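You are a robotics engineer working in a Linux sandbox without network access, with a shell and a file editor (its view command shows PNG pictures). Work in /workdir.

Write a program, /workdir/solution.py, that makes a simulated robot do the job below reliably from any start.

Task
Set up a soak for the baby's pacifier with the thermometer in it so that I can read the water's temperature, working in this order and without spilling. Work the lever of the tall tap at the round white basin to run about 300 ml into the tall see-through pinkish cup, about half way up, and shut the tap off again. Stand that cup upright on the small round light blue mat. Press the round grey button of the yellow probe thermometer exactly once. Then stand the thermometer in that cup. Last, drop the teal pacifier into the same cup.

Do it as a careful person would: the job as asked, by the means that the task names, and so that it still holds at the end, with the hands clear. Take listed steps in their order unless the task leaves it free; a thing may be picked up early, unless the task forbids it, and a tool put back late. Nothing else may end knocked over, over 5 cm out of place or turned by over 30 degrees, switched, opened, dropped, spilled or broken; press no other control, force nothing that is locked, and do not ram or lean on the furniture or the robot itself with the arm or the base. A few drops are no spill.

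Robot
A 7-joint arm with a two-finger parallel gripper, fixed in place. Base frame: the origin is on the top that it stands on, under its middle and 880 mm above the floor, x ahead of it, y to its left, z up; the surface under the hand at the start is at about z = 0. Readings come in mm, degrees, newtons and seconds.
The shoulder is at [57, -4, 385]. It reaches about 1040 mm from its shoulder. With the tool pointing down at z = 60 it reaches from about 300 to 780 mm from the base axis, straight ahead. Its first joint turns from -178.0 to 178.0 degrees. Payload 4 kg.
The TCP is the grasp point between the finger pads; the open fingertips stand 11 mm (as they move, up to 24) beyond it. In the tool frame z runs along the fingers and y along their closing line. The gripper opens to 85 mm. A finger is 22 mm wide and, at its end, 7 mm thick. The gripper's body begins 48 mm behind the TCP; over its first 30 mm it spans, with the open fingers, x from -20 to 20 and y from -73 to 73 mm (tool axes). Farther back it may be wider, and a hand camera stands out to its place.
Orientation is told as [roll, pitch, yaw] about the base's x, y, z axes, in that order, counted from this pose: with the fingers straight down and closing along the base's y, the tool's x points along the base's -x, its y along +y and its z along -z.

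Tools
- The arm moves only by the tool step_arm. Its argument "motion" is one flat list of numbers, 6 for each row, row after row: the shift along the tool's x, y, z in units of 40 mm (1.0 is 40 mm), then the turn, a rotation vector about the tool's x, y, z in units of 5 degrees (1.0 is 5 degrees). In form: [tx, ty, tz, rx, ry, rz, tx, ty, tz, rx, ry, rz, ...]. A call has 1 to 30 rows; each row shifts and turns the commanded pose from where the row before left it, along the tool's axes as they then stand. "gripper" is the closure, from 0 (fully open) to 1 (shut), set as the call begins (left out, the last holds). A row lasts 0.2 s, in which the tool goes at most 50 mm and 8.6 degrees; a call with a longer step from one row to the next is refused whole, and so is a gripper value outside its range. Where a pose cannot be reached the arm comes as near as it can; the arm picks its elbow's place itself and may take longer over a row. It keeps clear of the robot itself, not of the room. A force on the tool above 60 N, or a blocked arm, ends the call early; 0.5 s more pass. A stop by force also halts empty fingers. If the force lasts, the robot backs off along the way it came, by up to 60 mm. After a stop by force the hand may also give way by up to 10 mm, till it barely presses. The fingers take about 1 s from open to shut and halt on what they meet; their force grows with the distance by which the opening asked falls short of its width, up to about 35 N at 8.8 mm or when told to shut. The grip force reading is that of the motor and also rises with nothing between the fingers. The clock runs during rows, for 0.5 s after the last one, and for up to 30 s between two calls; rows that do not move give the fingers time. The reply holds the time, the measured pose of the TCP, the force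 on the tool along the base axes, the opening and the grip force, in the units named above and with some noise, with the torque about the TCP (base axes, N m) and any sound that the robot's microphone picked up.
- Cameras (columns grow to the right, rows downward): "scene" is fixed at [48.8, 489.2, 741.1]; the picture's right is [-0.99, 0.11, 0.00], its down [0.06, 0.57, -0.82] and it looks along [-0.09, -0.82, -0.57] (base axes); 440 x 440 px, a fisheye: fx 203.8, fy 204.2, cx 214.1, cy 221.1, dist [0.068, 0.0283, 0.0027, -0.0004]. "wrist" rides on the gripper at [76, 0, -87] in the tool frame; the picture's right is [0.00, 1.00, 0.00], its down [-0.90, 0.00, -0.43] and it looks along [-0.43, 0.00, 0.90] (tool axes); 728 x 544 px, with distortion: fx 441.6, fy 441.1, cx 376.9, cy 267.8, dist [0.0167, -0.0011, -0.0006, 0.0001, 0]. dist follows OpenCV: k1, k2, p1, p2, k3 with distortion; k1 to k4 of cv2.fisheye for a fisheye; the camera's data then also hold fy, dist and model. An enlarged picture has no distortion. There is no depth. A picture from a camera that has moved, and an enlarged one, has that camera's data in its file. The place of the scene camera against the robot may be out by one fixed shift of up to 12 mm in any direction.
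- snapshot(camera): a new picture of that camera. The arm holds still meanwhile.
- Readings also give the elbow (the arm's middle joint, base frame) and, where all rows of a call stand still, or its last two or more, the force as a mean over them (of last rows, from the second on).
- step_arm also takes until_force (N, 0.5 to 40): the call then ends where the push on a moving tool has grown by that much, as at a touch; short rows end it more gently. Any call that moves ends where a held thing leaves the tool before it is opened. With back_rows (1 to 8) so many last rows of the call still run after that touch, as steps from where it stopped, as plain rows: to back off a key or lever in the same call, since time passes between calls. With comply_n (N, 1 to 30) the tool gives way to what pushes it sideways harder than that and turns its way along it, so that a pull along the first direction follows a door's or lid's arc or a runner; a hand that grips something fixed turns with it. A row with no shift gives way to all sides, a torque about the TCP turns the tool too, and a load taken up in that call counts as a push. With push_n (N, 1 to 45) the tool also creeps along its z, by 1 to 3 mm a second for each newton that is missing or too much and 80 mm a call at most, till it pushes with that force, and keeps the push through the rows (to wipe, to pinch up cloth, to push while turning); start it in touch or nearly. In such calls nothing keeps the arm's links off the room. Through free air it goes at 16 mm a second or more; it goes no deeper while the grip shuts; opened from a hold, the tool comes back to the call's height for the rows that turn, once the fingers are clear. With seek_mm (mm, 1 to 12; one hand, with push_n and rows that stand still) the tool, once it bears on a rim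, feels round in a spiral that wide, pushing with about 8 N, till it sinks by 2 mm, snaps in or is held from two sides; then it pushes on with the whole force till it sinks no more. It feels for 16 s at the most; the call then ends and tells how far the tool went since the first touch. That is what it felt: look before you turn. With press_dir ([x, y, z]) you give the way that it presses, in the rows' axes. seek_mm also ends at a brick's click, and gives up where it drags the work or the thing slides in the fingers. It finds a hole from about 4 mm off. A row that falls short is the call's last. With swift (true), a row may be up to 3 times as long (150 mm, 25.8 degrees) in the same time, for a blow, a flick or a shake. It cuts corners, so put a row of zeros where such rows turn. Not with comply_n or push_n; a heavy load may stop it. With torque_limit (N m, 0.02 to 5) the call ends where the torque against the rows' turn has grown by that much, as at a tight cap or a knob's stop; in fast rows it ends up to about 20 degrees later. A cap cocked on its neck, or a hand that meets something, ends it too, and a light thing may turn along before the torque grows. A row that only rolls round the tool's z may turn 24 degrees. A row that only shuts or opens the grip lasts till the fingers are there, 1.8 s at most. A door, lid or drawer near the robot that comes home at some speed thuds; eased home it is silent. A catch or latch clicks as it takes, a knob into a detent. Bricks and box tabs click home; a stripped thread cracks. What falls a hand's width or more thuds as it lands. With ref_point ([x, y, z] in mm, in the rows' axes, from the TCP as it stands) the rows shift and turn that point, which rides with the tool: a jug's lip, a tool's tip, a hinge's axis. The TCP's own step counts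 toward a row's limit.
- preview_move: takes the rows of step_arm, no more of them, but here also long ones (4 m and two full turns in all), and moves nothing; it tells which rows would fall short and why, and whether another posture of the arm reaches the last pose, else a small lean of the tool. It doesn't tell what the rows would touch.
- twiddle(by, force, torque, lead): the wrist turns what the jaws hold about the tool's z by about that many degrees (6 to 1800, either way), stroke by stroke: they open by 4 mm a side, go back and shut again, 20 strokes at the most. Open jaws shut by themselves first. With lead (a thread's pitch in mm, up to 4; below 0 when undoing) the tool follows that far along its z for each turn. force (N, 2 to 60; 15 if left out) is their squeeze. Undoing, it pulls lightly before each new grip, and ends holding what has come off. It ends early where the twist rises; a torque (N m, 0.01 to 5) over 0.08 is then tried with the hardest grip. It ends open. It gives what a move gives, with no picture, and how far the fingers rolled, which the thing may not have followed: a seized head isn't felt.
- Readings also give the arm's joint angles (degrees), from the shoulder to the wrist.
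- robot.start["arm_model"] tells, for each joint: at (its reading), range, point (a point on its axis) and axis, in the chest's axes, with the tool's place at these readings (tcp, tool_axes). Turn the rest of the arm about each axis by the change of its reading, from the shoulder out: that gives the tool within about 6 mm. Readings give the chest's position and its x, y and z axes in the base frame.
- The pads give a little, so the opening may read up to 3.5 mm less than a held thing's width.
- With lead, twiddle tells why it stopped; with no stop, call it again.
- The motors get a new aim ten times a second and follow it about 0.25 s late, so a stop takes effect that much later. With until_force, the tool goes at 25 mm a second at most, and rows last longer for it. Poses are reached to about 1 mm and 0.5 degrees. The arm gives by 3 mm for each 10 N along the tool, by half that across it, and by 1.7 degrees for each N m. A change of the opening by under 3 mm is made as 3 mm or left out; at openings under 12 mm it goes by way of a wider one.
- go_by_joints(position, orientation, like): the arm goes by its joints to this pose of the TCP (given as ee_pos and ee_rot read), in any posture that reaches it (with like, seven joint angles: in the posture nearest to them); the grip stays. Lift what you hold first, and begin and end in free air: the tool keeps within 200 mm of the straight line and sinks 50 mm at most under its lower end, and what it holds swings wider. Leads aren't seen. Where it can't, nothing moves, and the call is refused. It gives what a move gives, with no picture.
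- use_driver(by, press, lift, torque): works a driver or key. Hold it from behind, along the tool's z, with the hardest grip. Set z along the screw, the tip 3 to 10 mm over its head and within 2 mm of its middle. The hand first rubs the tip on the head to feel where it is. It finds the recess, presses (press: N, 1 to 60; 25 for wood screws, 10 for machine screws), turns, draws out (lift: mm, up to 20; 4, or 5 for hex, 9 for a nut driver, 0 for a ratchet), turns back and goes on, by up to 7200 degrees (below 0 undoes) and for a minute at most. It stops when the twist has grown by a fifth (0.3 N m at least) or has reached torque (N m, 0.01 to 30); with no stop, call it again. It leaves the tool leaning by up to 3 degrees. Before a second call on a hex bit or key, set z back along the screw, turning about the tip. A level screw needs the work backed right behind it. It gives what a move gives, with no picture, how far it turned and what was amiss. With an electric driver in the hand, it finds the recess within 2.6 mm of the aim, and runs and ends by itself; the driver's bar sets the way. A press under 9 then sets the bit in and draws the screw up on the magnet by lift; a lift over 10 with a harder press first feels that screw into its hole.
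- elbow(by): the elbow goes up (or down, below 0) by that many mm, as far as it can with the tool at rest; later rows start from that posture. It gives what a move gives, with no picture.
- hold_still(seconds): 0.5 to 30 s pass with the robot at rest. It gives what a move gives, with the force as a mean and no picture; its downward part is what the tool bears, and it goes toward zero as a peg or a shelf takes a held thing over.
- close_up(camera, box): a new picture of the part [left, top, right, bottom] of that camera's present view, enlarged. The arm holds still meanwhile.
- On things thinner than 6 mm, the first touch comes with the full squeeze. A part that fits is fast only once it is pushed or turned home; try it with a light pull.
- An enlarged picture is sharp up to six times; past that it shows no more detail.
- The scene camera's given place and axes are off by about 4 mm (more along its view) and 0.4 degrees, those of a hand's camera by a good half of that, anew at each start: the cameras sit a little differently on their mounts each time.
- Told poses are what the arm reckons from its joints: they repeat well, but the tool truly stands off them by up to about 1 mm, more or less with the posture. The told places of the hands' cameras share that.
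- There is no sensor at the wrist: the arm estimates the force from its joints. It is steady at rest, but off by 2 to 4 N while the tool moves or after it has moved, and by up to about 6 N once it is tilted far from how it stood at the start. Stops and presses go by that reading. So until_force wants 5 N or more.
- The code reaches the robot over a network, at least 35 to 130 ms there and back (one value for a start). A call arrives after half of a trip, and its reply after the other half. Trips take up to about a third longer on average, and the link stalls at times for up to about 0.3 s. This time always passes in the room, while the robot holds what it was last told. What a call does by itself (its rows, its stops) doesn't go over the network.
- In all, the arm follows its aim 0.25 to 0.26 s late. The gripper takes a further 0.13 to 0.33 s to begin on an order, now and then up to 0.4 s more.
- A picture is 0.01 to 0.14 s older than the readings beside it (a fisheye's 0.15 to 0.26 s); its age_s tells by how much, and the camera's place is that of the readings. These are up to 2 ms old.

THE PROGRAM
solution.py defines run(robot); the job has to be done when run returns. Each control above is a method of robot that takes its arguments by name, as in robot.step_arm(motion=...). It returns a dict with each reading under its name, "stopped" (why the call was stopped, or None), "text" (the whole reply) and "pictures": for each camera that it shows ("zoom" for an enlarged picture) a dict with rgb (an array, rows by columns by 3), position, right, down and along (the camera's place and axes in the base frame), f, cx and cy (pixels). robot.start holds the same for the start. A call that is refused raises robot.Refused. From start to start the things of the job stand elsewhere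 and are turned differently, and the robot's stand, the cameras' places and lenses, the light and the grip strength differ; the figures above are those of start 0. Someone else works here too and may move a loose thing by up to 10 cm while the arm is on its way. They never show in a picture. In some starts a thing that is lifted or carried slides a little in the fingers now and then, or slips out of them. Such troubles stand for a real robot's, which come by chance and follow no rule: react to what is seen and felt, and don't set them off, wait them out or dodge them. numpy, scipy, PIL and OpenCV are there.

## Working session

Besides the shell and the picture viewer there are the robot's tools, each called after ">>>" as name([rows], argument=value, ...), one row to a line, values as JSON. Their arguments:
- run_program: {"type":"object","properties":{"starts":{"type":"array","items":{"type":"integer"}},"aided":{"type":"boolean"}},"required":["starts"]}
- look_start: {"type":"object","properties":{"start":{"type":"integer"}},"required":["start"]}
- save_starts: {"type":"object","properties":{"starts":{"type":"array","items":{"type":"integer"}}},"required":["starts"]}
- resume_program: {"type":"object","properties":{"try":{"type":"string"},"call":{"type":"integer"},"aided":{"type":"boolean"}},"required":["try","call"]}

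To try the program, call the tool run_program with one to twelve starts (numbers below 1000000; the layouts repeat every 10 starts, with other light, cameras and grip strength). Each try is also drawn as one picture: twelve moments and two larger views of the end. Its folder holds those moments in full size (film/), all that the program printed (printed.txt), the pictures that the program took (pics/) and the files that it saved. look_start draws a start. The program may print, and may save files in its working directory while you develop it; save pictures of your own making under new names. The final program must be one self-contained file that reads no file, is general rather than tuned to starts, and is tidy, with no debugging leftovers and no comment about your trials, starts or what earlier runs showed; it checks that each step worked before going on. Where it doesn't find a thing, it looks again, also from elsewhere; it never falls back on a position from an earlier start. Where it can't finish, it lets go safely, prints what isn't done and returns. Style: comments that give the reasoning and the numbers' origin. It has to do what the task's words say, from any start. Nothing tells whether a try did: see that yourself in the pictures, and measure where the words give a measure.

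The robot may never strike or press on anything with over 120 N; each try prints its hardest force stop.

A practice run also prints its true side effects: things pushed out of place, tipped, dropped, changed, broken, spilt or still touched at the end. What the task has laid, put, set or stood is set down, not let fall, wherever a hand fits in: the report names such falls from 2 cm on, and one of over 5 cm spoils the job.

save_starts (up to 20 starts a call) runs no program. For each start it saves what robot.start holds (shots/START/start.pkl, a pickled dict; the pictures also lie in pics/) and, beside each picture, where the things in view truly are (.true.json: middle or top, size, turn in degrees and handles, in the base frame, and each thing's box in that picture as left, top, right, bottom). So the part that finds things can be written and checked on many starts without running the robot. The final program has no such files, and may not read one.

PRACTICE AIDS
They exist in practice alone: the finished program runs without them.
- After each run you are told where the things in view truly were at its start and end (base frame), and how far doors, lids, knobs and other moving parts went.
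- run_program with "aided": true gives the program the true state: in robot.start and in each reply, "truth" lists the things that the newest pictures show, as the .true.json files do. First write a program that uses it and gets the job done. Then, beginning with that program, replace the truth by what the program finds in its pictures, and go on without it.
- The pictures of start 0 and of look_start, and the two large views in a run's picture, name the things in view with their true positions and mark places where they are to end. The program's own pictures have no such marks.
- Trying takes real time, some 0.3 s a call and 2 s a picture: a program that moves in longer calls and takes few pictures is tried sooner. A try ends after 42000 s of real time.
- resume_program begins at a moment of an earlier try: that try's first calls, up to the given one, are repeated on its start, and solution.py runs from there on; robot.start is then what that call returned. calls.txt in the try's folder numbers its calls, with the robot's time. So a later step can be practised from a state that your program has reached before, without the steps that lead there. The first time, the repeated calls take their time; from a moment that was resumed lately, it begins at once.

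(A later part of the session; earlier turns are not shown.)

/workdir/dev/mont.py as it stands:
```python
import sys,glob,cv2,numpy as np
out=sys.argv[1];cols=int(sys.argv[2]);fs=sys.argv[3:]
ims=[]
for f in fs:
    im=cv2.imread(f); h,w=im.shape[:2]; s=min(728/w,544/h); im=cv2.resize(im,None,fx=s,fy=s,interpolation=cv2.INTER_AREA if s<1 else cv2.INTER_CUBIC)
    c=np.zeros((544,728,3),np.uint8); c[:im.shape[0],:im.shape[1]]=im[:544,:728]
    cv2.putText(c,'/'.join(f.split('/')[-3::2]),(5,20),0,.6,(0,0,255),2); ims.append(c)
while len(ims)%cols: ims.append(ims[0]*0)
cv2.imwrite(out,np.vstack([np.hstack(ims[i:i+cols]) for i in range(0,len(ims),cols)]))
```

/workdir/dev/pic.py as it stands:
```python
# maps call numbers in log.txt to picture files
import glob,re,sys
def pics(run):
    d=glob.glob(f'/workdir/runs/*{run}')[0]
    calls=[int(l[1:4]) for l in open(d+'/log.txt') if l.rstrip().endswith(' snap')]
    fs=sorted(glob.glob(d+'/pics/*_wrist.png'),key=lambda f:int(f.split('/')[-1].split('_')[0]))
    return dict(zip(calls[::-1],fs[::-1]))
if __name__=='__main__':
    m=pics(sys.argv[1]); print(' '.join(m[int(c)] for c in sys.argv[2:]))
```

```bash
cd /workdir; sed -n 290,570p src/f_job.py
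```

```text
        if inward.any() and arm.feel(low + inward, speed=10):  # the rim is nearer than it looked
            inward = at_height(arm.position - low, 0) - 4 * heading(azimuth_of(inward))
            arm.move(low + inward)
        self.set_down((low + inward - 25 * UP, axes))
        self.note("cup", Sighting(near + inward, 1.0))
        self.release([lifted((arm.position, axes), 75)])

    def move_cup(self, goal):
        arm = self.arm
        self.take("cup", ways_to_cup, 38)
        if "thermometer" not in self.seen:  # it stands in the cup and goes along
            self.room.forget("thermometer")
        foot, up = self.seen["cup"].place, lifted((arm.position, arm.axes), 25)
        self.way_out = [up, (up[0] + self.room.basin.beside(foot, 16) - foot, up[1])]
        self.back_out(speed=60)
        self.check_hold()
        self.carry_cup(goal)

    def cup_under_spout(self):
        """See that the cup stands where the stream falls, well clear of its wall."""
        goal = at_height(self.room.basin.to_base(SPOUT), BASIN_FLOOR)
        for _ in range(4):
            if "cup" in self.seen and not self.room.basin.holds(self.seen["cup"].place):
                self.move_cup(goal)
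            elif level_distance(self.locate("cup").place, goal) < 15:
                return self.seen["cup"].place
            else:
                self.move_cup(goal)
        raise Failed("the cup does not stay under the spout")

    def mat_under_cup(self):
        """The mat if it shows under or beside the cup, else None. From above the cup hides it."""
        foot = self.locate("cup").place
        mat = find_mat_under(self.view, foot)
        for side in (30, -30):
            if mat.score < 0.55:
                mat = find_mat_under(self.arm.look_at(foot + 40 * UP, 380, 45, azimuth_of(foot) + side), foot)
        return self.note("mat", mat) if mat.score >= 0.55 else None

    def off_mat(self):
        """How far the cup is from its best place on the mat."""
        cup, mat = self.seen["cup"].place, self.seen["mat"].place
        return min(level_distance(cup, mat), 2 + level_distance(cup, self.room.basin.beside(mat, 0)))

    def cup_on_mat(self, within):
        """See that the cup stands `within` so much of the mat's middle."""
        for _ in range(4):
            mat = None if self.room.basin.holds(self.seen["cup"].place) else self.mat_under_cup()
            if mat and self.off_mat() < within:
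                return
            self.move_cup((mat or self.locate("mat")).place)
        raise Failed("the cup does not stay on the mat")

    def cup_still_on_mat(self):
        """The cup's foot, by a fresh look."""
        foot = self.locate("cup").place
        if self.off_mat() > STILL_ON_MAT:
            raise Failed("the cup has left the mat")
        return foot

    # ------------------------------------------------------------ the tap

    def see_lever(self, widest):
        """The lever as a picture from here shows it, or None if that is more open than `widest`."""
        lever = find_lever(self.arm.look(), self.room.basin)
        return lever if lever.score > 0.5 and lever.angle < widest else None

    def work_lever(self, seconds):
        """Take the lever, hold it open for some seconds (if any), and press it shut."""
        arm, basin = self.arm, self.room.basin
        ways, costs = ways_to_lever(self.lever or Sighting(basin.to_base(LEVER_PIVOT), 0.0), basin)
        chosen = arm.reach(ways, costs, "the lever", opening=42, ignore=("lever",))
        self.way_out = [arm.entry]
        if self.tap_open:
            arm.grip(70)  # wide enough to catch a lever that was left open
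        else:  # its angle reads up to 3 degrees off, but by the same from the same pose
            self.lever = self.see_lever(4.5)
            if self.lever is None:
                raise Failed("the lever was not seen shut")
        before, grip = ways_to_lever(self.lever, basin)[0][chosen]
        arm.move(*before)
        self.way_out = [before, arm.entry]
        if arm.feel(*grip, force=10):
            raise Failed("the fingers met something on their way to the lever")
        self.tap_open, angle = True, TAP_ANGLE if seconds else 0.0
        arm.grip(6)

        def poses(first, last, rows):
            return [swung(grip, self.lever.place, -basin.axes[:, 0], a) for a in np.linspace(first, last, rows + 1)]

        try:
            if not 8 < arm.opening < 16:
                raise Failed(f"the fingers closed to {arm.opening:.0f} mm, so not on the lever")
            if seconds and not arm.follow(poses(0, angle, 3)[1:], start=grip):
                arm.take(self.robot.hold_still(seconds=max(seconds - TAP_RAMP, 0.5)))
        finally:
            # Aiming 2.5 degrees past upright takes up the give of the arm and the pads.
            shutting = poses(angle, -2.5, 4)
            arm.follow(shutting[1:], start=shutting[0])
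            arm.grip(42)
        arm.move(*self.way_out.pop(0))
        # A lever that has been pressed home a second time need only look shut within that error.
        self.tap_open = self.see_lever(self.lever.angle + 1.5 if seconds else 4.5) is None
        self.back_out()

    def make_sure_tap_is_shut(self):
        for _ in range(2):
            if self.tap_open:
                self.work_lever(0)
        if self.tap_open:
            raise Failed("the tap may not be shut")

    def water_in_cup(self):
        level, score = water_level(self.view, self.seen["cup"].place)
        return water_volume(level) if score > 0.4 else 0.0

    def fill_cup(self):
        """The hand cannot watch the cup from the lever, so the water is run in timed parts and measured."""
        self.cup_under_spout()
        volume, flow = self.water_in_cup(), None
        for _ in range(6):
            missing = WANTED_ML - volume
            if missing < CLOSE_ENOUGH_ML:
                print(f"The cup holds about {volume:.0f} ml.")
                return
            # Till the flow has been measured, go for half, so that twice the usual flow does no harm.
            seconds = np.clip(missing / flow if flow else missing / 2 / USUAL_FLOW, TAP_RAMP + 0.5, 25)
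            self.work_lever(float(seconds))
            self.make_sure_tap_is_shut()
            self.cup_under_spout()
            before, volume = volume, self.water_in_cup()
            if volume < before + 10:
                raise Failed("no water was seen to have run into the cup")
            flow = (volume - before) / seconds
        raise Failed(f"the cup holds only about {volume:.0f} ml")

    def stand_cup(self, again):
        # A cup that has slipped in the basin may have lost water.
        if again and self.room.basin.holds(self.locate("cup").place):
            if self.water_in_cup() < WANTED_ML - 2 * CLOSE_ENOUGH_ML:
                self.fill_cup()
        self.cup_on_mat(ON_MAT)

    # ------------------------------------------------------------ thermometer and pacifier

    def press_button(self):
        """Press till it clicks or lights up, harder each time it does neither, and never again after that."""
        arm = self.arm
        for force in (10, 20, 35):
            if self.pressed:
                break
            above, touch = self.come_over("thermometer", ways_to_button, 52)
            was_lit = display_is_lit(self.view, self.seen["thermometer"])
            arm.grip(0)
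            arm.move(*lifted(touch, 8), speed=80)
            # Rows of 1 mm through the button's 2 mm of travel and the arm's give, then up in the same call.
            depth = int(4 + 0.3 * force)
            heights = list(range(7, -depth - 1, -1)) + [-depth + 6 * k for k in (1, 2, 3, 4)]
            arm.follow([lifted(touch, height) for height in heights], until_force=force, back_rows=4)
            self.pressed = any(line.startswith("heard") and "click" in line
                               for line in arm.reply["text"].splitlines())
            arm.move(*above)
            arm.grip(52)
            view = arm.look()
            thermometer = self.spot("thermometer", view) or self.seen["thermometer"]
            self.pressed |= bool(display_is_lit(view, thermometer) != was_lit)
            self.back_out()
        if not self.pressed:
            raise Failed("the button neither clicked nor lit the display")

    def lay_thermometer_flat(self):
        """If it has fallen on its side, a grip near its end would press the button a second time."""
        arm = self.arm
        for _ in range(3):
            if not self.locate("thermometer").roll:
                return
            above, grip, tipped, away = self.come_over("thermometer", ways_to_lay_flat, 36)
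            if not arm.feel(*grip, force=8):
                arm.grip(0)
                arm.move(*tipped, speed=120)
                arm.grip(24)
                arm.move(*away, speed=60)
            self.back_out()
        raise Failed("the thermometer stays on its side")

    def lower_thermometer(self):
        """Take the thermometer, lower it into the cup tip first, and let it lean on the rim."""
        arm = self.arm
        held = self.take("thermometer", ways_to_thermometer, 52)
        first, first_pose = arm.look(), (arm.position + arm.axes @ held[0], arm.axes @ held[1])
        self.back_out()
        self.check_hold()
        foot = self.cup_still_on_mat()

        def as_held_now(held):  # it may have slid in the fingers since
            self.check_hold()
            (middle, axes), score = fit_held_thermometer(
                first, first_pose, arm.look(), (arm.position + arm.axes @ held[0], arm.axes @ held[1]))
            if score < 0.5:
                raise Failed("the thermometer sits askew in the fingers")
            return arm.axes.T @ (middle - arm.position), arm.axes.T @ axes

        held = as_held_now(held)
        chosen = arm.reach(*ways_into_cup(foot, held), "the cup", opening=52, load=NO_LOAD)
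        for leg in range(3):
            held = as_held_now(held)
            way = ways_into_cup(foot, held)[0][chosen]
            self.way_out = way[:leg][::-1] + [arm.entry]
            touched = arm.feel(*way[leg], force=7)
            if touched and np.linalg.norm(arm.position - way[2][0]) > 12:
                raise Failed("the thermometer met something on its way into the cup")
        self.check_hold()
        self.room.set("thermometer", arm.position + (held[0] + THERMOMETER_POINTS @ held[1].T) @ arm.axes.T)
        self.release([way[3], lifted(way[3], 40)])

    def stand_thermometer(self, again):
        if again:
            self.cup_on_mat(STILL_ON_MAT)
            if self.thermometer_in_cup() is not None:
                return
            self.lay_thermometer_flat()
        self.lower_thermometer()
        if self.thermometer_in_cup() is None:
            raise Failed("the thermometer is not seen standing in the cup")

    def lower_pacifier(self):
        """Take the pacifier by its teat and let it go just inside the rim, beside the thermometer."""
        arm, body = self.arm, self.thermometer_in_cup()
        if body is None:
            raise Failed("the thermometer is no longer seen in the cup")
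        away = azimuth_of(self.seen["cup"].place - body.mean(axis=0))
        held = self.take("pacifier", ways_to_pacifier, 32)
        self.way_out.insert(0, lifted((arm.position, arm.axes), 8))
        self.back_out()
        self.check_hold()
        ways, costs = ways_to_drop(self.cup_still_on_mat(), away, held)
        above, drop = ways[arm.reach(ways, costs, "the cup", opening=32, load=NO_LOAD)]
        self.way_out = [above, arm.entry]
        arm.feel(*drop, force=7)
        self.check_hold()
        self.release(self.way_out)

    def drop_pacifier(self, again):
        if again:
            self.cup_on_mat(STILL_ON_MAT)
            if self.pacifier_in_cup():
                return
        self.lower_pacifier()
        if not self.pacifier_in_cup():
            raise Failed("the pacifier is not seen in the cup")


def run(robot):
    job = Job(robot)
    steps = [("look over the counter", lambda again: job.survey()),
             ("run 300 ml into the cup", lambda again: job.fill_cup()),
             ("stand the cup on the mat", job.stand_cup),
             ("press the thermometer's button", lambda again: job.press_button()),
             ("stand the thermometer in the cup", job.stand_thermometer),
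             ("drop the pacifier into the cup", job.drop_pacifier)]
    troubles = 0
    while steps and troubles <= ATTEMPTS:
        try:
            if troubles:
                job.recover()
            if troubles == ATTEMPTS:
                break
            steps[0][1](troubles > 0)
            steps, troubles = steps[1:], 0
        except (Failed, robot.Refused) as trouble:
            print(f"Trying to {steps[0][0]}: {trouble}.")
            troubles += 1
    print("Not done: " + "; ".join(what for what, _ in steps) + "." if steps else "All done.")
```

```bash
cd /workdir; ls runs | tail -12; cat dev/lg.sh dev/show.sh dev/off.py; cat runs/034_start134/printed.txt | head -30; wc -l runs/034_start134/log.txt; cat dev/dbg.py
```

```text
028_start143
028_start148
028_start149
029_start130
029_start131
029_start134
029_start135
030_start130
031_start130
032_start130
033_start131
034_start134
#!/bin/bash
# usage: lg.sh run from to
awk -v a=$2 -v b=$3 '{n=substr($0,2,3)+0; if(n>=a && n<=b) print}' /workdir/runs/*$1/log.txt | sed -e 's/stopped in row \([0-9]*\): the force on the tool changed.*lies on[^h]*.*/TOUCH r\1/' -e "s/{'gripper': \(...\)[0-9]*}/g\1/" -e 's/  */ /g' | cut -c1-170
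#!/bin/bash
r=$1; shift
python /workdir/dev/mont.py /tmp/m.png ${COLS:-2} $(python /workdir/dev/pic.py $r "$@")
import glob,os,pickle,json,time,sys
for _f in sorted(glob.glob('/workdir/src/[a-x]_*.py')): exec(compile(open(_f).read(),_f,'exec'))
np.set_printoptions(precision=1,suppress=True,linewidth=160)
class FakeArm:
    camera_shift=np.zeros(3)
    def __init__(s,d,w=85.):
        C=np.column_stack([d['right'],d['down'],d['along']])
        CAMR=np.array([[0,1,0],[-.9021,0,-.4316],[-.4316,0,.9021]]).T
        s.axes=C@CAMR.T; s.position=np.array(d['position'])-s.axes@CAMERA_AT; s.opening=w
def mk(d,w=85.):
    v=View(d,FakeArm(d,w)); v.rgb=d['rgb']; return v
def loadv(f,w=85.):
    d=json.load(open(f[:-4]+'.json')); d['rgb']=cv2.imread(f)[...,::-1].copy(); return mk(d,w)
def start(i): return pickle.load(open(f'/workdir/shots/{i}/start.pkl','rb'))
def tile(ims,cols,out='/tmp/m.png',s=1.):
    ims=[cv2.resize(i,None,fx=s,fy=s,interpolation=cv2.INTER_AREA) for i in ims]
    while len(ims)%cols: ims.append(ims[0]*0)
    cv2.imwrite(out,np.vstack([np.hstack(ims[i:i+cols]) for i in range(0,len(ims),cols)]))
def g8(x,lo,hi): return cv2.cvtColor(np.uint8(np.clip(np.nan_to_num((x-lo)/(hi-lo)),0,1)*255),cv2.COLOR_GRAY2BGR)
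def dots(im,uv,col=(0,0,255),r=1):
    for p in np.reshape(uv,(-1,2)):
        if np.all(np.abs(p)<5000): cv2.circle(im,(int(round(p[0]*16)),int(round(p[1]*16))),int(r*16),col,-1,cv2.LINE_AA,4)
LAY={0:(0,0),1:(0,100),2:(-45,0),3:(45,50),4:(0,0),5:(45,0),6:(0,100),7:(45,0),8:(0,100),9:(0,0)}
def true_basin(i):
    a,s=LAY[i%10]; p=turn(UP,a)@[900-s,-230,0]; return Basin(p[0],p[1],a)
class FR:
    Refused=RuntimeError
    def __init__(s,i): s.start=start(i)
class A0: camera_shift=np.zeros(3)
CAL=[True]
def data(run):
    i,pics=pickle.load(open(glob.glob(f'/workdir/runs/{run}/data.pkl')[0],'rb')); out={}
    for tag,d,p,ax,w,truth in pics:
        d['rgb']=cv2.imdecode(d['rgb'],1); a=A0(); a.position,a.axes,a.opening=p,ax,w
        
        v=View(d,a); v.arm=a; v.rgb=d['rgb']; v.truth={t['name']:t for t in truth or []}; out.setdefault(tag,[]).append(v)
    if CAL[0]:
        vs=out['survey']+out['basin']+out['scanB'][:1]; sh=camera_shift(vs,vs[-1].arm)[0]
        for v in sum(out.values(),[]): v.eye=v.eye+v.arm.axes@sh
    return i,out
def bgr(v): return v.rgb[...,::-1].copy()
RUNS=['014_start%d'%k for k in (10,1,2,3,14,5,6,17,8,9)]
TT=pickle.load(open('/workdir/dev/T.pkl','rb'))
def crop(v,im,P,half,out=240):
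    u,w=v.project(np.array(P,float)); h=half*441/np.linalg.norm(v.eye-P)
    M=np.array([[out/2/h,0,out/2-u*out/2/h],[0,out/2/h,out/2-w*out/2/h]]); return cv2.warpAffine(im,M,(out,out),flags=cv2.INTER_CUBIC)
sys.path.insert(0,'/workdir/dev'); from pic import pics
import re
def runview(run,call):
    d=glob.glob(f'/workdir/runs/*{run}')[0]; w=85.; sh=np.zeros(3)
    for l in open(d+'/log.txt'):
        if not l.startswith('[') or int(l[1:4])>call: continue
        m=re.search(r' w ([\d.]+) F',l)
        if m: w=float(m.group(1))
        m=re.search(r'camera_shift \(\[(.*?)\]',l)
        if m: sh=np.array(m.group(1).split(),float)
    f=pics(run)[call]; j=json.load(open(f[:-4]+'.json')); j['rgb']=cv2.imread(f)[...,::-1].copy()
    a=FakeArm(j,w); a.camera_shift=sh; v=View(j,a); v.arm=a
    v.rgb=cv2.undistort(j['rgb'],v.lens,np.array(j['dist'])); return v
def runlog(run): return open(glob.glob(f'/workdir/runs/*{run}/log.txt')[0]).read().splitlines()
def runroom(run):
    L=runlog(run); end=[int(l[1:4]) for l in L if '> fill_cup' in l][0]
    m=[re.search(r'Basin\(\[(.*?)\], (.*?)\)',l) for l in L if 'fit_basin' in l][-1]
    b=Basin(*map(float,m.group(1).split()),float(m.group(2)))
    cs=[c for c in pics(run) if c<=end][-15:]
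    room=Room(); room.set_basin(b); V=[runview(run,c) for c in cs]
    for k in range(3):
        vs=V[5*k:5*k+5]; room.add_edges(edge_points([vs[i] for i in (0,1,3,2,4)]))
    room.floor=0; return room,V
def topmap(room,extra=(),s=1.3):
    im=np.full((int(800*s),int(1000*s),3),255,np.uint8)
    def px(P): L=room.basin.from_base(P); return np.c_[(L[:,0]+800)*s,(400-L[:,1])*s]
    for p,u in zip(room.edges,px(room.edges)):
        c=cv2.applyColorMap(np.uint8([[min(p[2],250)]]),cv2.COLORMAP_JET)[0,0]; cv2.circle(im,(int(u[0]),int(u[1])),3,[int(x) for x in c],-1)
    dots(im,px(room.basin.to_base(BASIN_R*ROUND)),(0,0,0),1)
    for P in extra: dots(im,px(np.array(P)),(255,0,255),1.5)
    return im
Trying to drop the pacifier into the cup: the cup was not found.
Trying to drop the pacifier into the cup: the cup was not found.
Trying to drop the pacifier into the cup: the arm did not get to [ 784. -491.  210.] (stopped in row 6: the arm was blocked (forearm on something outside); the commanded pose is now the measured one).
Trying to drop the pacifier into the cup: the arm was stopped on its way (the held thing left the tool; the commanded pose is now the measured one).
Trying to drop the pacifier into the cup: the pacifier is not seen in the cup.
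Trying to drop the pacifier into the cup: the pacifier was never where it had just been seen.
Not done: drop the pacifier into the cup.
598 runs/034_start134/log.txt


# ================= DEBUG (dev only) =================
import time as _time, traceback as _tb
_LOG = open("log.txt", "w")
_T0 = _time.time()
_STATE = {"t": 0.0, "truth": {}, "n": 0}
np.set_printoptions(precision=1, suppress=True, linewidth=200)
def _log(*a):
    print(f"[{_STATE['n']:3d} {_STATE['t']:6.1f}]", *a, file=_LOG, flush=True)

class _Proxy:
    def __init__(self, robot):
        self._r = robot; self.start = robot.start; self.Refused = robot.Refused
    def __getattr__(self, name):
        fn = getattr(self._r, name)
        def call(**kw):
            try:
                r = fn(**kw)
            except self._r.Refused as e:
                _log("  REFUSED", name, str(e)[:200]); raise
            _STATE["n"] += 1
            if "time_s" in r: _STATE["t"] = r["time_s"]
            if name != "snapshot":
                extra = [l for l in r["text"].splitlines() if l.startswith("heard")]
                opts = {k: v for k, v in kw.items() if k not in ("motion", "position", "orientation", "like")}
                _log("  ", name[:4], len(kw.get("motion", [])) // 6 or "", opts or "", "p", np.array(r["ee_pos"]), "w", r["width"], "F", np.array(r["ft_force"]),
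                     ("q " + str(np.round(r["joint angles"]).astype(int))) if name == "go_by_joints" else "", r["stopped"] or "", *extra)
            else:
                _log("   snap")
                if r.get("truth"): _STATE["truth"] = r["truth"]
            return r
        return call

def _fmt(v):
    if isinstance(v, Sighting): return f"S({np.array(v.place)}, {v.score:.2f}, {v.angle:.1f})" + (f" roll {v.roll}" if v.roll else "")
    if isinstance(v, Basin): return f"Basin({v.origin[:2]}, {v.azimuth:.1f})"
    if isinstance(v, np.ndarray): return str(v) if v.size <= 9 and v.ndim == 1 else f"arr{v.shape}" + (str(np.median(v, axis=0)) if v.ndim == 2 and len(v) > 3 else "")
    if isinstance(v, (tuple, list)): return "(" + ", ".join(_fmt(x) for x in v[:4]) + (", ..." if len(v) > 4 else "") + ")"
    if isinstance(v, (float, np.floating)): return f"{v:.2f}"
    if isinstance(v, (str, int, bool, np.integer, np.bool_)) or v is None: return str(v)
    return type(v).__name__

def _wrap(fn, name, enter=False, skip=0):
    def inner(*a, **k):
        if enter: _log(">", name, _fmt(a[skip:]))
        t = _time.process_time()
        try:
            r = fn(*a, **k)
        except Failed as e:
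            _log("<", name, "FAILED", e); raise
        if r is not None or not enter: _log("<", name, _fmt(r), f"cpu {_time.process_time()-t:.1f}" if _time.process_time()-t > 2 else "")
        return r
    return inner

for _n in ("find_drain", "find_mat_under", "find_basin", "fit_basin", "find_lever", "camera_shift", "water_level", "display_is_lit", "fit_held_thermometer"):
    globals()[_n] = _wrap(globals()[_n], _n)
for _n in list(THINGS):
    THINGS[_n] = THINGS[_n]._replace(find=_wrap(THINGS[_n].find, "find_" + _n))
for _n, _f in list(vars(Job).items()):
    if callable(_f) and _n not in ("__init__", "note", "spot", "held_cup", "has_hold", "check_hold", "back_out", "look_closely"):
        setattr(Job, _n, _wrap(_f, _n, True, 1))
_reach = Arm.reach
def _reach2(self, ways, costs, purpose, gap=3.0, **check):
    t = _time.process_time()
    try:
        n = _reach(self, ways, costs, purpose, gap, **check)
    except Failed as e:
        _log("< reach FAILED", e); raise
    _log("< reach", purpose, "way", n, "of", len(ways), "cost", round(float(costs[n]), 1), "gap", np.round(self.gaps(self.joints[None], **check)), f"cpu {_time.process_time()-t:.1f}")
    return n
Arm.reach = _reach2
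_run = run
def run(robot):
    try:
        _run(_Proxy(robot))
    except Exception:
        _log(_tb.format_exc()); raise
    finally:
        _log("real", round(_time.time() - _T0))
```

```bash
cd /workdir; dev/lg.sh 034_start134 0 200 | grep -v "snap$" | cut -c1-150 | awk 'NR<=330' | uniq | grep -v "reach FAILED" | head -230
```

```text
[ 0 0.0] > survey ()
[ 1 523.8] go_b p [ 375.3 -192.3 549.3] w 85.0 F [-0.5 0.6 -2. ] q [-34 -3 -2 85 0 83 160] 
[ 2 523.8] < find_drain S([ 902.6 -230.5 0. ], 0.86, 0.0) 
[ 3 532.5] go_b p [ 596.4 -152.6 529.9] w 85.0 F [ 0.6 1. -3. ] q [-26 1 -9 108 -8 16 9] 
[ 3 532.5] < reach look at [ 903. -230. 200.] way 0 of 90 cost 0.0 gap [60.] cpu 0.2
[ 4 532.5] < camera_shift ([-0.8 2.6 0.4], 0.82) 
[ 5 532.5] < find_drain S([ 898. -225.8 0. ], 0.88, 0.0) 
[ 5 532.5] < fit_basin (Basin([ 895.6 -229.1], 0.9), 0.81) 
[ 5 532.5] < find_basin (Basin([ 895.6 -229.1], 0.9), 0.81) 
[ 6 536.1] go_b p [ 641.5 -246.4 425.3] w 85.0 F [ 0.7 1.9 -2.1] q [-13 20 6 120 -18 -28 11] 
[ 6 536.1] < reach look at [ 898. -389. 240.] way 36 of 90 cost 5.0 gap [60.] cpu 0.2
[ 7 536.1] < fit_basin (Basin([ 896.4 -229.7], 0.8), 0.81) 
[ 7 536.1] > scan ([ 628.2 -353.5 0. ], 540, dict)
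[ 8 540.9] go_b p [ 522.7 -294. 419.4] w 85.0 F [ 0.2 0.7 -0.4] q [-32 14 2 94 -3 44 6] 
[ 8 540.9] < reach look at [ 628. -353. 0.] way 0 of 90 cost 0.0 gap [60.] cpu 0.3
[ 10 542.1] step 2 p [ 567.8 -294.2 419.3] w 85.0 F [ 0.2 1.3 -2.2] 
[ 12 543.4] step 3 p [ 522.3 -249.2 420.6] w 85.0 F [ 0.4 0.8 -2.5] 
[ 14 545.0] step 3 p [ 477.6 -294.6 418.4] w 85.0 F [ 0.5 0. -2.3] 
[ 16 546.3] step 3 p [ 522.9 -339.9 419.9] w 85.0 F [ 0.1 1.7 -0.9] 
[ 17 546.3] < find_cup S([ 328.5 -209.1 0. ], 0.33, 0.0) 
[ 17 546.3] < find_cup S([ 328.2 -208.9 0. ], 0.32, 0.0) 
[ 17 546.3] < find_cup S([ 325.6 -210.9 0. ], 0.31, 0.0) 
[ 17 546.3] < find_mat S([ 445.1 -489. 4. ], 0.16, 0.0) 
[ 17 546.3] < find_mat S([ 432.7 -489.3 4. ], 0.12, 0.0) 
[ 17 546.3] < find_mat S([ 457.6 -486.5 4. ], 0.23, 0.0) 
[ 17 546.3] < find_thermometer S([ 535.5 -273.2 14. ], 0.22, 286.5) roll -90 
[ 17 546.3] < find_thermometer S([ 569.9 -230.4 7. ], 0.22, -7.4) 
[ 17 546.3] < find_thermometer S([ 567.9 -239.9 14. ], 0.22, 342.2) roll -90 
[ 17 546.3] < find_pacifier S([ 819.7 -442.9 8.5], 0.76, -95.8) roll 90 
[ 17 546.3] < find_pacifier S([ 820.6 -443.8 8.5], 0.78, -97.4) roll 90 
[ 17 546.3] < find_pacifier S([0. 0. 0.], 0.00, 0.0) 
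[ 17 546.3] > scan ([693.6 -32.5 0. ], 540, dict)
[ 18 556.6] go_b p [572.7 -26.7 420. ] w 85.0 F [ 0.7 0.9 -2. ] q [-6 10 -3 99 1 43 -1] 
[ 18 556.6] < reach look at [694. -33. 0.] way 0 of 90 cost 0.0 gap [60.] cpu 0.4
[ 20 557.7] step 2 p [618.2 -27.3 418.3] w 85.0 F [-0.7 -0.3 -1.4] 
[ 22 559.0] step 3 p [572.1 18.1 420.2] w 85.0 F [ 1. 1. -2.] 
[ 24 560.3] step 3 p [527.3 -26.8 419.9] w 85.0 F [ 0.6 0.7 -1.7] 
[ 26 561.7] step 3 p [573.5 -72.1 418.2] w 85.0 F [-0.5 1. -2.6] 
[ 27 561.7] < find_cup S([519.7 48.5 0. ], 0.60, 0.0) 
[ 27 561.7] < find_cup S([516. 49. 0.], 0.63, 0.0) 
[ 27 561.7] < find_cup S([518.6 48.9 0. ], 0.54, 0.0) 
[ 27 561.7] < find_mat S([506.4 60. 4. ], 0.22, 0.0) 
[ 27 561.7] < find_mat S([497.4 60.9 4. ], 0.13, 0.0) 
[ 27 561.7] < find_mat S([506.4 53.1 4. ], 0.24, 0.0) 
[ 27 561.7] < find_thermometer S([537.6 -33.9 7. ], 0.39, 288.0) 
[ 27 561.7] < find_thermometer S([554.2 66.4 14. ], 0.34, 39.4) roll 90 
[ 27 561.7] < find_thermometer S([537.3 -48.5 7. ], 0.43, 287.6) 
[ 27 561.7] < find_pacifier S([0. 0. 0.], 0.00, 0.0) 
[ 27 561.7] > scan ([ 394.9 -126.8 0. ], 540, dict)
[ 28 572.7] go_b p [ 459.9 -147.4 431.2] w 85.0 F [ 0.8 1.4 -1.8] q [-20 14 0 86 0 78 3] 
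[ 28 572.7] < reach look at [ 395. -127. 0.] way 12 of 90 cost 16.7 gap [60.] cpu 0.5
[ 30 573.8] step 2 p [ 504.4 -147.2 430.8] w 85.0 F [-0.2 0. -2. ] 
[ 32 575.1] step 3 p [ 458.5 -102.6 432.4] w 85.0 F [-0.3 1.1 -1.3] 
[ 34 576.4] step 3 p [ 414. -147.3 431.5] w 85.0 F [ 0.2 1.1 -1.1] 
[ 36 577.7] step 3 p [ 459.8 -193.4 430.7] w 85.0 F [-0.6 1.7 -2. ] 
[ 37 577.7] < find_cup S([518.9 52.7 0. ], 0.60, 0.0) 
[ 37 577.7] < find_cup S([517.7 52.9 0. ], 0.61, 0.0) 
[ 37 577.7] < find_cup S([519. 50.6 0. ], 0.63, 0.0) 
[ 37 577.7] < find_mat S([ 32. -488.9 4. ], 0.33, 0.0) 
[ 37 577.7] < find_mat S([ 24.9 -488.6 4. ], 0.32, 0.0) 
[ 37 577.7] < find_mat S([ 446.4 -442.9 4. ], 0.20, 0.0) 
[ 37 577.7] < find_thermometer S([480.6 67.2 14. ], 0.40, 188.4) roll -90 
[ 37 577.7] < find_thermometer S([462.1 66.8 14. ], 0.36, 188.4) roll -90 
[ 37 577.7] < find_thermometer S([594. 60. 14.], 0.37, 0.2) roll 90 
[ 37 577.7] < find_pacifier S([0. 0. 0.], 0.00, 0.0) 
[ 37 577.7] > stand_thermometer (True)
[ 37 577.7] > cup_on_mat (14.00)
[ 37 577.7] > mat_under_cup ()
[ 37 577.7] > locate (cup)
[ 38 591.5] go_b p [469.4 45.3 316.8] w 85.0 F [ 0.3 -0.2 -0.9] q [ 5 9 -1 118 1 36 -2] 
[ 38 591.5] < reach look at [516. 49. 62.] way 12 of 90 cost 16.7 gap [60.] cpu 0.3
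[ 39 591.5] < find_cup S([520. 46.8 0. ], 0.81, 0.0) 
[ 39 591.5] < locate S([520. 46.8 0. ], 0.81, 0.0) 
[ 39 591.5] < find_mat_under S([614.3 63.6 4. ], 0.06, 0.0) 
[ 40 599.9] go_b p [ 390.5 -138.9 201.2] w 85.0 F [-0.6 0. -2.7] q [-92 60 -40 114 -28 48 139] 
[ 40 599.9] < reach look at [520. 47. 40.] way 36 of 90 cost 5.0 gap [49.] cpu 0.3
[ 41 599.9] < find_mat_under S([517. 39.8 4. ], 0.96, 0.0) 
[ 41 599.9] < mat_under_cup S([517. 39.8 4. ], 0.96, 0.0) 
[ 41 599.9] > off_mat ()
[ 41 599.9] < off_mat 7.65 
[ 41 599.9] > thermometer_in_cup ()
[ 41 599.9] > coloured_in_cup (function, (80, 185))
[ 42 606.1] go_b p [442.8 73.5 283.2] w 85.0 F [ 0.3 0.3 -2. ] q [-14 8 -19 133 -28 15 47] 
[ 42 606.1] < reach look at [520. 47. 100.] way 36 of 90 cost 5.0 gap [60.] cpu 0.6
[ 44 607.9] step 5 p [453.7 -48. 283.2] w 85.0 F [-0.3 1.7 -1.6] 
[ 45 607.9] < coloured_in_cup arr(743, 3)[536. 14.8 124. ] 
[ 45 607.9] < thermometer_in_cup arr(743, 3)[536. 14.8 124. ] 
[ 45 607.9] > drop_pacifier (False)
[ 45 607.9] > lower_pacifier ()
[ 45 607.9] > thermometer_in_cup ()
[ 45 607.9] > coloured_in_cup (function, (80, 185))
[ 46 611.1] go_b p [442.8 73.3 283.2] w 85.0 F [-0.1 0.4 -0.3] q [-14 8 -19 133 -27 15 46] 
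[ 46 611.1] < reach look at [520. 47. 100.] way 36 of 90 cost 5.0 gap [60.] cpu 0.7
[ 48 612.8] step 5 p [453.2 -46.9 282.9] w 85.0 F [ 0.5 0.5 -0.8] 
[ 49 612.8] < coloured_in_cup arr(750, 3)[536. 14.8 124. ] 
[ 49 612.8] < thermometer_in_cup arr(750, 3)[536. 14.8 124. ] 
[ 49 612.8] > take (pacifier, function, 32)
[ 49 612.8] > come_over (pacifier, function, 32)
[ 49 612.8] > locate (pacifier)
[ 50 617.7] go_b p [ 750.4 -405.9 180. ] w 85.0 F [ 0.7 0.6 -1.6] q [-32 62 -1 52 -1 38 4] 
[ 50 617.7] < reach look at [ 821. -444. -3.] way 0 of 90 cost 0.0 gap [55.] cpu 0.2
[ 51 617.7] < find_pacifier S([ 824.7 -444.7 8.5], 0.85, -91.8) roll 90 
[ 51 617.7] < locate S([ 824.7 -444.7 8.5], 0.85, -91.8) roll 90 
[ 52 621.0] step 2 g0.6 p [ 750.6 -406. 180.4] w 32.5 F [ 0.8 0.6 -1.5] 
[ 53 628.6] go_b p [ 779.4 -521.5 193.3] w 32.5 F [ 1.5 0.4 -1.5] q [-22 77 24 26 9 46 34] 
[ 54 631.5] go_b p [ 780.9 -503.5 115.1] w 32.5 F [ 0.4 0.3 -1.4] q [-44 87 -16 11 -11 55 66] 
[ 55 635.3] step 16 {'until_force': 10} p [ 779.9 -441.9 64.6] w 32.5 F [-0.3 0.3 -1.8] 
[ 55 635.3] < reach the pacifier way 2237 of 3528 cost 22.9 gap [16.] cpu 5.2
[ 56 635.3] < find_pacifier S([ 826.4 -446.9 8.5], 0.86, -90.3) roll 90 
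[ 57 637.1] step 1 p [ 782.4 -445.1 65.5] w 32.5 F [-0.2 0.6 -1.9] 
[ 57 637.1] < come_over (([ 782.3 -445.3 64.6], arr(3, 3)), ([ 807.1 -446.3 30.8], arr(3, 3))) cpu 7.7
[ 58 639.5] step 9 {'until_force': 8} p [ 807. -446.3 30. ] w 32.5 F [-0.1 0.4 -0.8] 
[ 59 641.0] step 2 g1.0 p [ 807. -446.4 30.2] w 11.9 F [ 0. 0.4 -0.8] 
[ 59 641.0] < take ([ 2.7 0.5 29. ], arr(3, 3)) cpu 7.7
[ 60 641.8] step 1 p [ 806.5 -447. 37.8] w 11.9 F [ 1. 1. -2.1] 
[ 61 642.9] step 2 p [ 782. -445.1 65.3] w 11.5 F [ 1. 1.2 -2.5] 
[ 62 644.5] step 5 p [ 781.5 -503.7 114.4] w 11.5 F [ 0.4 1. -2.3] 
[ 62 644.5] > cup_still_on_mat ()
[ 62 644.5] > locate (cup)
[ 62 644.5] REFUSED go_by_joints it found no way there; nothing moved
[ 62 644.5] < locate FAILED the cup was not found
[ 62 644.5] < cup_still_on_mat FAILED the cup was not found
[ 62 644.5] < lower_pacifier FAILED the cup was not found
[ 62 644.5] < drop_pacifier FAILED the cup was not found
[ 62 644.5] > recover ()
[ 63 705.5] step 2 g1.0 p [ 781.7 -503.6 114.5] w 11.5 F [ 1.8 0.4 -1.8] 
[ 63 705.5] > put_back ()
[ 64 707.1] go_b p [ 782.8 -505.3 115.1] w 11.5 F [ 0.8 -0.2 -2.6] q [-43 90 -15 4 -11 60 65] 
[ 65 711.0] step 16 {'until_force': 10} p [ 782. -444.2 64.7] w 11.5 F [-0.4 0.7 -2. ] 
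[ 65 711.0] < reach put the pacifier back way 0 of 1 cost 0.0 gap [18.] cpu 0.5
[ 66 713.5] step 9 {'until_force': 6.0} p [ 806.7 -446.9 30.4] w 11.5 F [-0.1 0.9 -2. ] 
[ 66 713.5] > release ((([ 782.3 -445.3 64.6], arr(3, 3)), ([ 782.8 -505.3 115.1], arr(3, 3))))
[ 67 715.1] step 2 g0.6 p [ 806.7 -446.8 30.6] w 32.5 F [ 0.2 0.9 -2.2] 
[ 68 716.2] step 3 p [ 781.9 -445.2 65.6] w 32.5 F [ 0.4 1.3 -2.5] 
[ 69 717.8] step 5 p [ 783.1 -505.1 114.6] w 32.5 F [ 0.4 0.2 -2.1] 
[ 69 717.8] > make_sure_tap_is_shut ()
[ 69 717.8] > drop_pacifier (True)
[ 69 717.8] > cup_on_mat (14.00)
[ 69 717.8] > mat_under_cup ()
[ 69 717.8] > locate (cup)
[ 70 750.9] go_b p [ 714. -480.9 182.3] w 32.5 F [ 1.1 0.8 -1.4] q [-21 75 8 31 35 62 23] 
[ 71 754.2] go_b p [ 739.9 -408.5 538.2] w 32.5 F [ 1.6 3. -2.4] q [ 1 61 27 54 86 67 -21] 
[ 72 759.0] go_b p [ 677.1 -386.5 429.3] w 32.5 F [ 0.7 0.7 -1.8] q [-28 47 3 36 7 77 -23] 
[ 73 760.7] step 2 g0.0 p [ 677.1 -386.3 428.8] w 85.0 F [ 0.9 1. -1.5] 
[ 73 760.7] < reach look at [ 730. -452. 0.] way 37 of 90 cost 15.0 gap [59.] cpu 11.8
[ 74 760.7] < find_cup S([ 470.7 -604.9 0. ], 0.23, 0.0) 
[ 75 765.3] go_b p [563.5 -28.2 411.1] w 85.0 F [ 1.5 1. -1. ] q [ 8 24 5 77 12 76 -77] 
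[ 76 768.8] go_b p [290.8 60.9 368.7] w 85.0 F [ 1. 1.4 -0.9] q [ 36 2 -2 117 18 76 -133] 
[ 76 768.8] < reach look at [293. -18. 0.] way 54 of 90 cost 11.2 gap [60.] cpu 0.5
[ 77 768.8] < find_cup S([524.5 47.9 0. ], 0.45, 0.0) 
[ 78 774.3] go_b p [ 505.8 -357.9 369.3] w 85.0 F [ 1.6 1.6 -0.8] q [-22 27 12 82 13 56 -54] 
[ 78 774.3] < reach look at [ 519. -435. 0.] way 0 of 90 cost 0.0 gap [40.] cpu 0.3
[ 79 774.3] < find_cup S([ 329.4 -204.8 0. ], 0.32, 0.0) 
[ 80 777.8] go_b p [781.2 -52.1 368.2] w 85.0 F [ 0. 0. -1.5] q [ 5 51 6 37 12 77 -50] 
[ 80 777.8] < reach look at [ 835. -111. 0.] way 0 of 90 cost 0.0 gap [60.] cpu 0.3
[ 81 777.8] < find_cup S([512.6 55.5 0. ], 0.33, 0.0) 
[ 82 783.0] go_b p [ 295. -181.8 368.3] w 85.0 F [ 0.3 1.2 -0.6] q [ -9 -1 5 120 26 63 -101] 
[ 82 783.0] < reach look at [ 277. -258. 0.] way 18 of 90 cost 5.0 gap [60.] cpu 0.4
[ 83 783.0] < find_cup S([528.4 57.3 0. ], 0.38, 0.0) 
[ 84 786.4] go_b p [ 523.3 -107.5 368.7] w 85.0 F [ 0.4 0.6 -0.5] q [ 6 16 9 100 19 53 -64] 
[ 84 786.4] < reach look at [ 566. -174. 0.] way 0 of 90 cost 0.0 gap [60.] cpu 0.5
[ 85 786.4] < find_cup S([517.7 51.5 0. ], 0.52, 0.0) 
[ 86 791.3] go_b p [415.6 41.7 304.1] w 85.0 F [ 0.3 0.8 -1.3] q [ 4 -1 -3 139 4 11 -5] 
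[ 86 791.3] < reach look at [518. 51. 66.] way 6 of 90 cost 8.0 gap [60.] cpu 0.6
[ 87 791.3] < find_cup S([521.7 47.4 4. ], 0.52, 0.0) 
[ 87 791.3] < locate S([521.7 47.4 4. ], 0.52, 0.0) cpu 195.0
[ 87 791.3] < find_mat_under S([516.6 42. 4. ], 0.93, 0.0) 
[ 87 791.3] < mat_under_cup S([516.6 42. 4. ], 0.93, 0.0) cpu 195.2
[ 87 791.3] > off_mat ()
[ 87 791.3] < off_mat 7.38 
[ 87 791.3] > pacifier_in_cup ()
[ 87 791.3] > coloured_in_cup (function, (0, 135.00))
[ 88 794.9] go_b p [437.4 100.1 286.5] w 85.0 F [ 0. 0.6 -0.7] q [ 28 7 9 134 24 14 -37] 
[ 88 794.9] < reach look at [522. 47. 104.] way 0 of 90 cost 0.0 gap [60.] cpu 0.9
[ 90 797.0] step 5 p [448.9 -19.6 288.2] w 85.0 F [ 0.1 0.7 -2.9] 
[ 91 797.0] < pacifier_in_cup False 
[ 91 797.0] > lower_pacifier ()
[ 91 797.0] > thermometer_in_cup ()
[ 91 797.0] > coloured_in_cup (function, (80, 185))
[ 92 799.6] go_b p [443.9 73.2 287.2] w 85.0 F [-0.4 0.3 -3. ] q [-31 10 -38 132 -12 15 31] 
[ 92 799.6] < reach look at [522. 47. 104.] way 36 of 90 cost 5.0 gap [60.] cpu 0.9
[ 94 801.4] step 5 p [455.9 -46.3 286.8] w 85.0 F [-0.5 0.8 -3. ] 
[ 95 801.4] < coloured_in_cup arr(724, 3)[537.7 15.4 124. ] 
[ 95 801.4] < thermometer_in_cup arr(724, 3)[537.7 15.4 124. ] 
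[ 95 801.4] > take (pacifier, function, 32)
[ 95 801.4] > come_over (pacifier, function, 32)
[ 95 801.4] > locate (pacifier)
[ 96 806.2] go_b p [ 756.5 -409.5 180. ] w 85.0 F [ 1.4 1.1 -2.2] q [-31 63 0 49 -1 40 3] 
[ 96 806.2] < reach look at [ 826. -447. -3.] way 0 of 90 cost 0.0 gap [54.] cpu 0.3
[ 97 806.2] < find_pacifier S([ 824. -446.6 8.5], 0.87, -88.8) roll 90 
[ 97 806.2] < locate S([ 824. -446.6 8.5], 0.87, -88.8) roll 90 
[ 98 809.4] step 2 g0.6 p [ 756.5 -409.4 180.3] w 31.8 F [ 1.3 1. -2.2] 
[ 99 829.8] go_b p [ 744.7 -507.3 135.3] w 31.8 F [ 1.3 1.9 -1.4] q [-29 71 12 46 2 31 26] 
[100 832.5] go_b p [ 779.9 -504.8 114.1] w 31.8 F [ 0.4 0.3 -3.7] q [-44 88 -14 9 -13 57 66] 
[101 836.2] step 16 {'until_force': 10} p [ 779.7 -445.8 65.5] w 31.8 F [ 0. 0.7 -1.4] 
[101 836.2] < reach the pacifier way 2237 of 3528 cost 18.7 gap [16.] cpu 8.1
[102 836.2] < find_pacifier S([ 826.2 -448.3 8.5], 0.86, -88.3) roll 90 
[103 837.7] step 1 p [ 782.3 -446.3 64.3] w 31.8 F [ 0.6 0.7 -0.7] 
[103 837.7] < come_over (([ 782.1 -446.6 64.6], arr(3, 3)), ([ 806.9 -447.7 30.8], arr(3, 3))) cpu 20.9
[104 840.3] step 9 {'until_force': 8} p [ 806.9 -448.1 31.3] w 31.8 F [ 0.9 1.6 -2.2] 
[105 841.7] step 2 g1.0 p [ 806.7 -448. 30.8] w 11.5 F [ 0.9 1.5 -2.1] 
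[105 841.7] < take ([ 2.7 0.3 29.5], arr(3, 3)) cpu 20.9
[106 842.4] step 1 p [ 806.4 -448.6 39.2] w 11.5 F [ 0.8 0.2 -2. ] 
[107 843.4] step 2 p [ 781.8 -445.5 63.6] w 11.5 F [ 1.2 0.7 -1.7] 
[108 845.1] step 5 p [ 780.6 -505.7 114.8] w 11.5 F [ 0.3 0.2 -1.2] 
[108 845.1] > cup_still_on_mat ()
[108 845.1] > locate (cup)
[108 845.1] REFUSED go_by_joints it found no way there; nothing moved
[108 845.1] < locate FAILED the cup was not found
[108 845.1] < cup_still_on_mat FAILED the cup was not found
[108 845.1] < lower_pacifier FAILED the cup was not found
[108 845.1] < drop_pacifier FAILED the cup was not found
[108 845.1] > recover ()
[109 906.1] step 2 g1.0 p [ 780.6 -505.3 114.4] w 11.5 F [ 0.4 0.8 -1.3] 
[109 906.1] > put_back ()
[110 907.9] go_b p [ 783.5 -491.4 114.2] w 0.0 F [ 1.2 0.2 -1.4] q [-44 85 -14 17 -13 52 66] the held thing left the tool; the commanded pose is now t
[110 907.9] < put_back FAILED the arm was stopped on its way (the held thing left the tool; the commanded pose is now the measured one)
[111 910.2] step 6 p [ 777.9 -485.7 173.1] w 0.0 F [ 0. 0.6 -2. ] stopped in row 6: the arm was blocked (forearm on something outside); the commanded 
[111 910.2] < recover FAILED the arm did not get to [ 784. -491. 210.] (stopped in row 6: the arm was blocked (forearm on something outside); the comm
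[111 910.2] > recover ()
[111 910.2] > make_sure_tap_is_shut ()
[111 910.2] > drop_pacifier (True)
[111 910.2] > cup_on_mat (14.00)
[111 910.2] > mat_under_cup ()
[111 910.2] > locate (cup)
[112 914.2] go_b p [ 745.8 -141.3 297.5] w 0.0 F [ 0.9 -0.5 -2.3] q [-18 41 -6 76 -5 36 29] 
[113 917.8] go_b p [420.2 38. 303.6] w 0.0 F [ 0.6 0.5 -0.8] q [ 7 0 1 139 3 11 -4] 
[114 919.9] step 2 g0.0 p [420. 38.3 304.1] w 85.0 F [-0.2 -0.2 -1.6] 
[114 919.9] < reach look at [522. 47. 66.] way 6 of 90 cost 8.0 gap [60.] cpu 0.5
[115 919.9] < find_cup S([520.9 48.5 4. ], 0.52, 0.0) 
```

```bash
cd /workdir; dev/lg.sh 034_start134 160 190 | cut -c1-130 | grep -v "reach FAILED" | head -80; cat > /tmp/q1.py <<'E'
exec(open('/workdir/dev/off.py').read())
run='034_start134'
P=pics(run); print([c for c in P if 170<c<190])
E
python /tmp/q1.py
```

```text
[160 1011.3] step 10 {'until_force': 10} p [ 560.4 -149. 80.7] w 31.8 F [-0.5 0.4 -1.8] 
[160 1011.3] < reach the pacifier way 2479 of 3528 cost 3.4 gap [49.] cpu 4.3
[161 1011.3] snap
[161 1011.3] < find_pacifier S([ 560.6 -146.5 26. ], 0.92, -2.0) 
[162 1013.0] step 1 p [ 565.5 -149. 79.7] w 31.8 F [ 0. 0.9 -0.8] 
[162 1013.0] < come_over (([ 564.5 -149.2 79.8], arr(3, 3)), ([ 561.5 -147.1 37.9], arr(3, 3))) cpu 7.2
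[163 1015.4] step 9 {'until_force': 8} p [ 559.9 -147.9 38.2] w 31.8 F [ 0.9 1.6 -1. ] 
[164 1017.0] step 2 g1.0 p [ 560.1 -147.4 37.9] w 12.2 F [0.9 1. 0.1] 
[164 1017.0] < take ([ 1. 0.9 11.9], arr(3, 3)) cpu 7.2
[165 1017.7] step 1 p [ 560.6 -147.3 45.6] w 11.9 F [ 0.9 0.7 -1.7] 
[166 1018.7] step 2 p [ 564.2 -149.8 80.1] w 11.9 F [ 0.6 1.2 -1.6] 
[167 1019.9] step 3 p [ 561.9 -147.2 129.9] w 11.9 F [ 1.7 0.7 -2.1] 
[167 1019.9] > cup_still_on_mat ()
[167 1019.9] > locate (cup)
[168 1024.7] go_b p [424.8 -68.7 277.4] w 11.9 F [-0.5 0.1 -2.6] q [-64 25 -25 125 -49 45 131] 
[168 1024.7] < reach look at [520. 46. 66.] way 72 of 90 cost 11.2 gap [60.] cpu 0.6
[169 1024.7] snap
[169 1024.7] < find_cup S([520.5 47.5 4. ], 0.51, 0.0) 
[169 1024.7] < locate S([520.5 47.5 4. ], 0.51, 0.0) 
[169 1024.7] > off_mat ()
[169 1024.7] < off_mat 8.43 
[169 1024.7] < cup_still_on_mat [520.5 47.5 4. ] 
[170 1029.5] go_b p [515.7 55.1 262.9] w 11.9 F [ 0.8 1.4 -1. ] q [ -2 33 -15 91 11 62 102] 
[170 1029.5] < reach the cup way 75 of 90 cost 45.0 gap [60.] cpu 0.7
[171 1034.2] step 21 {'until_force': 7} p [515.3 55.3 163.4] w 11.9 F [ 0.6 0.5 -1.2] 
[171 1034.2] > release ((([515.8 55.1 262.9], arr(3, 3)), ([515.7 55.1 262.9], arr(3, 3))))
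[172 1035.8] step 2 g0.6 p [515.3 55.4 163.4] w 32.5 F [ 0.6 0.4 -1.1] 
[173 1037.5] step 6 p [516.3 54. 263.9] w 32.5 F [ 0.9 0.9 -1.3] 
[173 1037.5] > pacifier_in_cup ()
[173 1037.5] > coloured_in_cup (function, (0, 135.00))
[174 1041.6] go_b p [443.2 73.4 287.1] w 32.5 F [ 0.9 0.6 -2.1] q [ -9 8 -12 132 -31 17 50] 
[175 1043.5] step 2 g0.0 p [443.3 73.6 287.1] w 84.7 F [ 0.9 0.7 -2.2] 
[175 1043.5] < reach look at [520. 47. 104.] way 36 of 90 cost 5.0 gap [60.] cpu 0.7
[176 1043.5] snap
[177 1045.3] step 5 p [453.9 -46.6 287.3] w 84.7 F [ 0.6 0.8 -2.2] 
[178 1045.3] snap
[178 1045.3] < pacifier_in_cup False 
[178 1045.3] < drop_pacifier FAILED the pacifier is not seen in the cup
[178 1045.3] > recover ()
[178 1045.3] > make_sure_tap_is_shut ()
[178 1045.3] > drop_pacifier (True)
[178 1045.3] > cup_on_mat (14.00)
[178 1045.3] > mat_under_cup ()
[178 1045.3] > locate (cup)
[179 1049.3] go_b p [478.4 27.9 320.3] w 84.7 F [ 0.2 0. -1.7] q [ -7 11 -5 115 -11 39 35] 
[179 1049.3] < reach look at [520. 47. 66.] way 48 of 90 cost 21.7 gap [60.] cpu 0.5
[180 1049.3] snap
[180 1049.3] < find_cup S([519.6 46.2 4. ], 0.82, 0.0) 
[180 1049.3] < locate S([519.6 46.2 4. ], 0.82, 0.0) 
[180 1049.3] < find_mat_under S([613.8 63. 4. ], 0.06, 0.0) 
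[181 1056.0] go_b p [ 389.5 -139.5 204.8] w 84.7 F [-1. 0. -1.5] q [-93 61 -42 114 -26 48 137] 
[181 1056.0] < reach look at [520. 46. 44.] way 36 of 90 cost 5.0 gap [48.] cpu 0.5
[182 1056.0] snap
[182 1056.0] < find_mat_under S([517.1 39.6 4. ], 0.96, 0.0) 
[182 1056.0] < mat_under_cup S([517.1 39.6 4. ], 0.96, 0.0) 
[182 1056.0] > off_mat ()
[182 1056.0] < off_mat 7.03 
[182 1056.0] > pacifier_in_cup ()
[182 1056.0] > coloured_in_cup (function, (0, 135.00))
[183 1062.8] go_b p [432.8 68.6 345.9] w 84.7 F [ 1. -0.6 -2.4] q [ -6 -1 -7 127 -22 30 40] 
[183 1062.8] < reach look at [520. 46. 104.] way 37 of 90 cost 15.0 gap [60.] cpu 0.8
[184 1062.8] snap
[185 1064.6] step 5 p [443.9 -52.9 345.9] w 84.7 F [-0.5 1. -2.6] 
[186 1064.6] snap
[186 1064.6] < pacifier_in_cup False 
[186 1064.6] > lower_pacifier ()
[186 1064.6] > thermometer_in_cup ()
[186 1064.6] > coloured_in_cup (function, (80, 185))
[187 1068.2] go_b p [433.4 68.1 346.1] w 84.7 F [-0.4 0.3 -2.5] q [ -4 -1 -6 127 -22 30 40] 
[187 1068.2] < reach look at [520. 46. 104.] way 37 of 90 cost 15.0 gap [60.] cpu 0.8
[188 1068.2] snap
[189 1070.0] step 5 p [443.9 -52. 346.1] w 84.7 F [ 0.4 1. -1.4] 
[190 1070.0] snap
[190 1070.0] < coloured_in_cup arr(781, 3)[535.6 18.2 128. ] 
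[190 1070.0] < thermometer_in_cup arr(781, 3)[535.6 18.2 128. ] 
[190 1070.0] > take (pacifier, function, 32)
[190 1070.0] > come_over (pacifier, function, 32)
[190 1070.0] > locate (pacifier)
[188, 186, 184, 182, 180, 178, 176]
```

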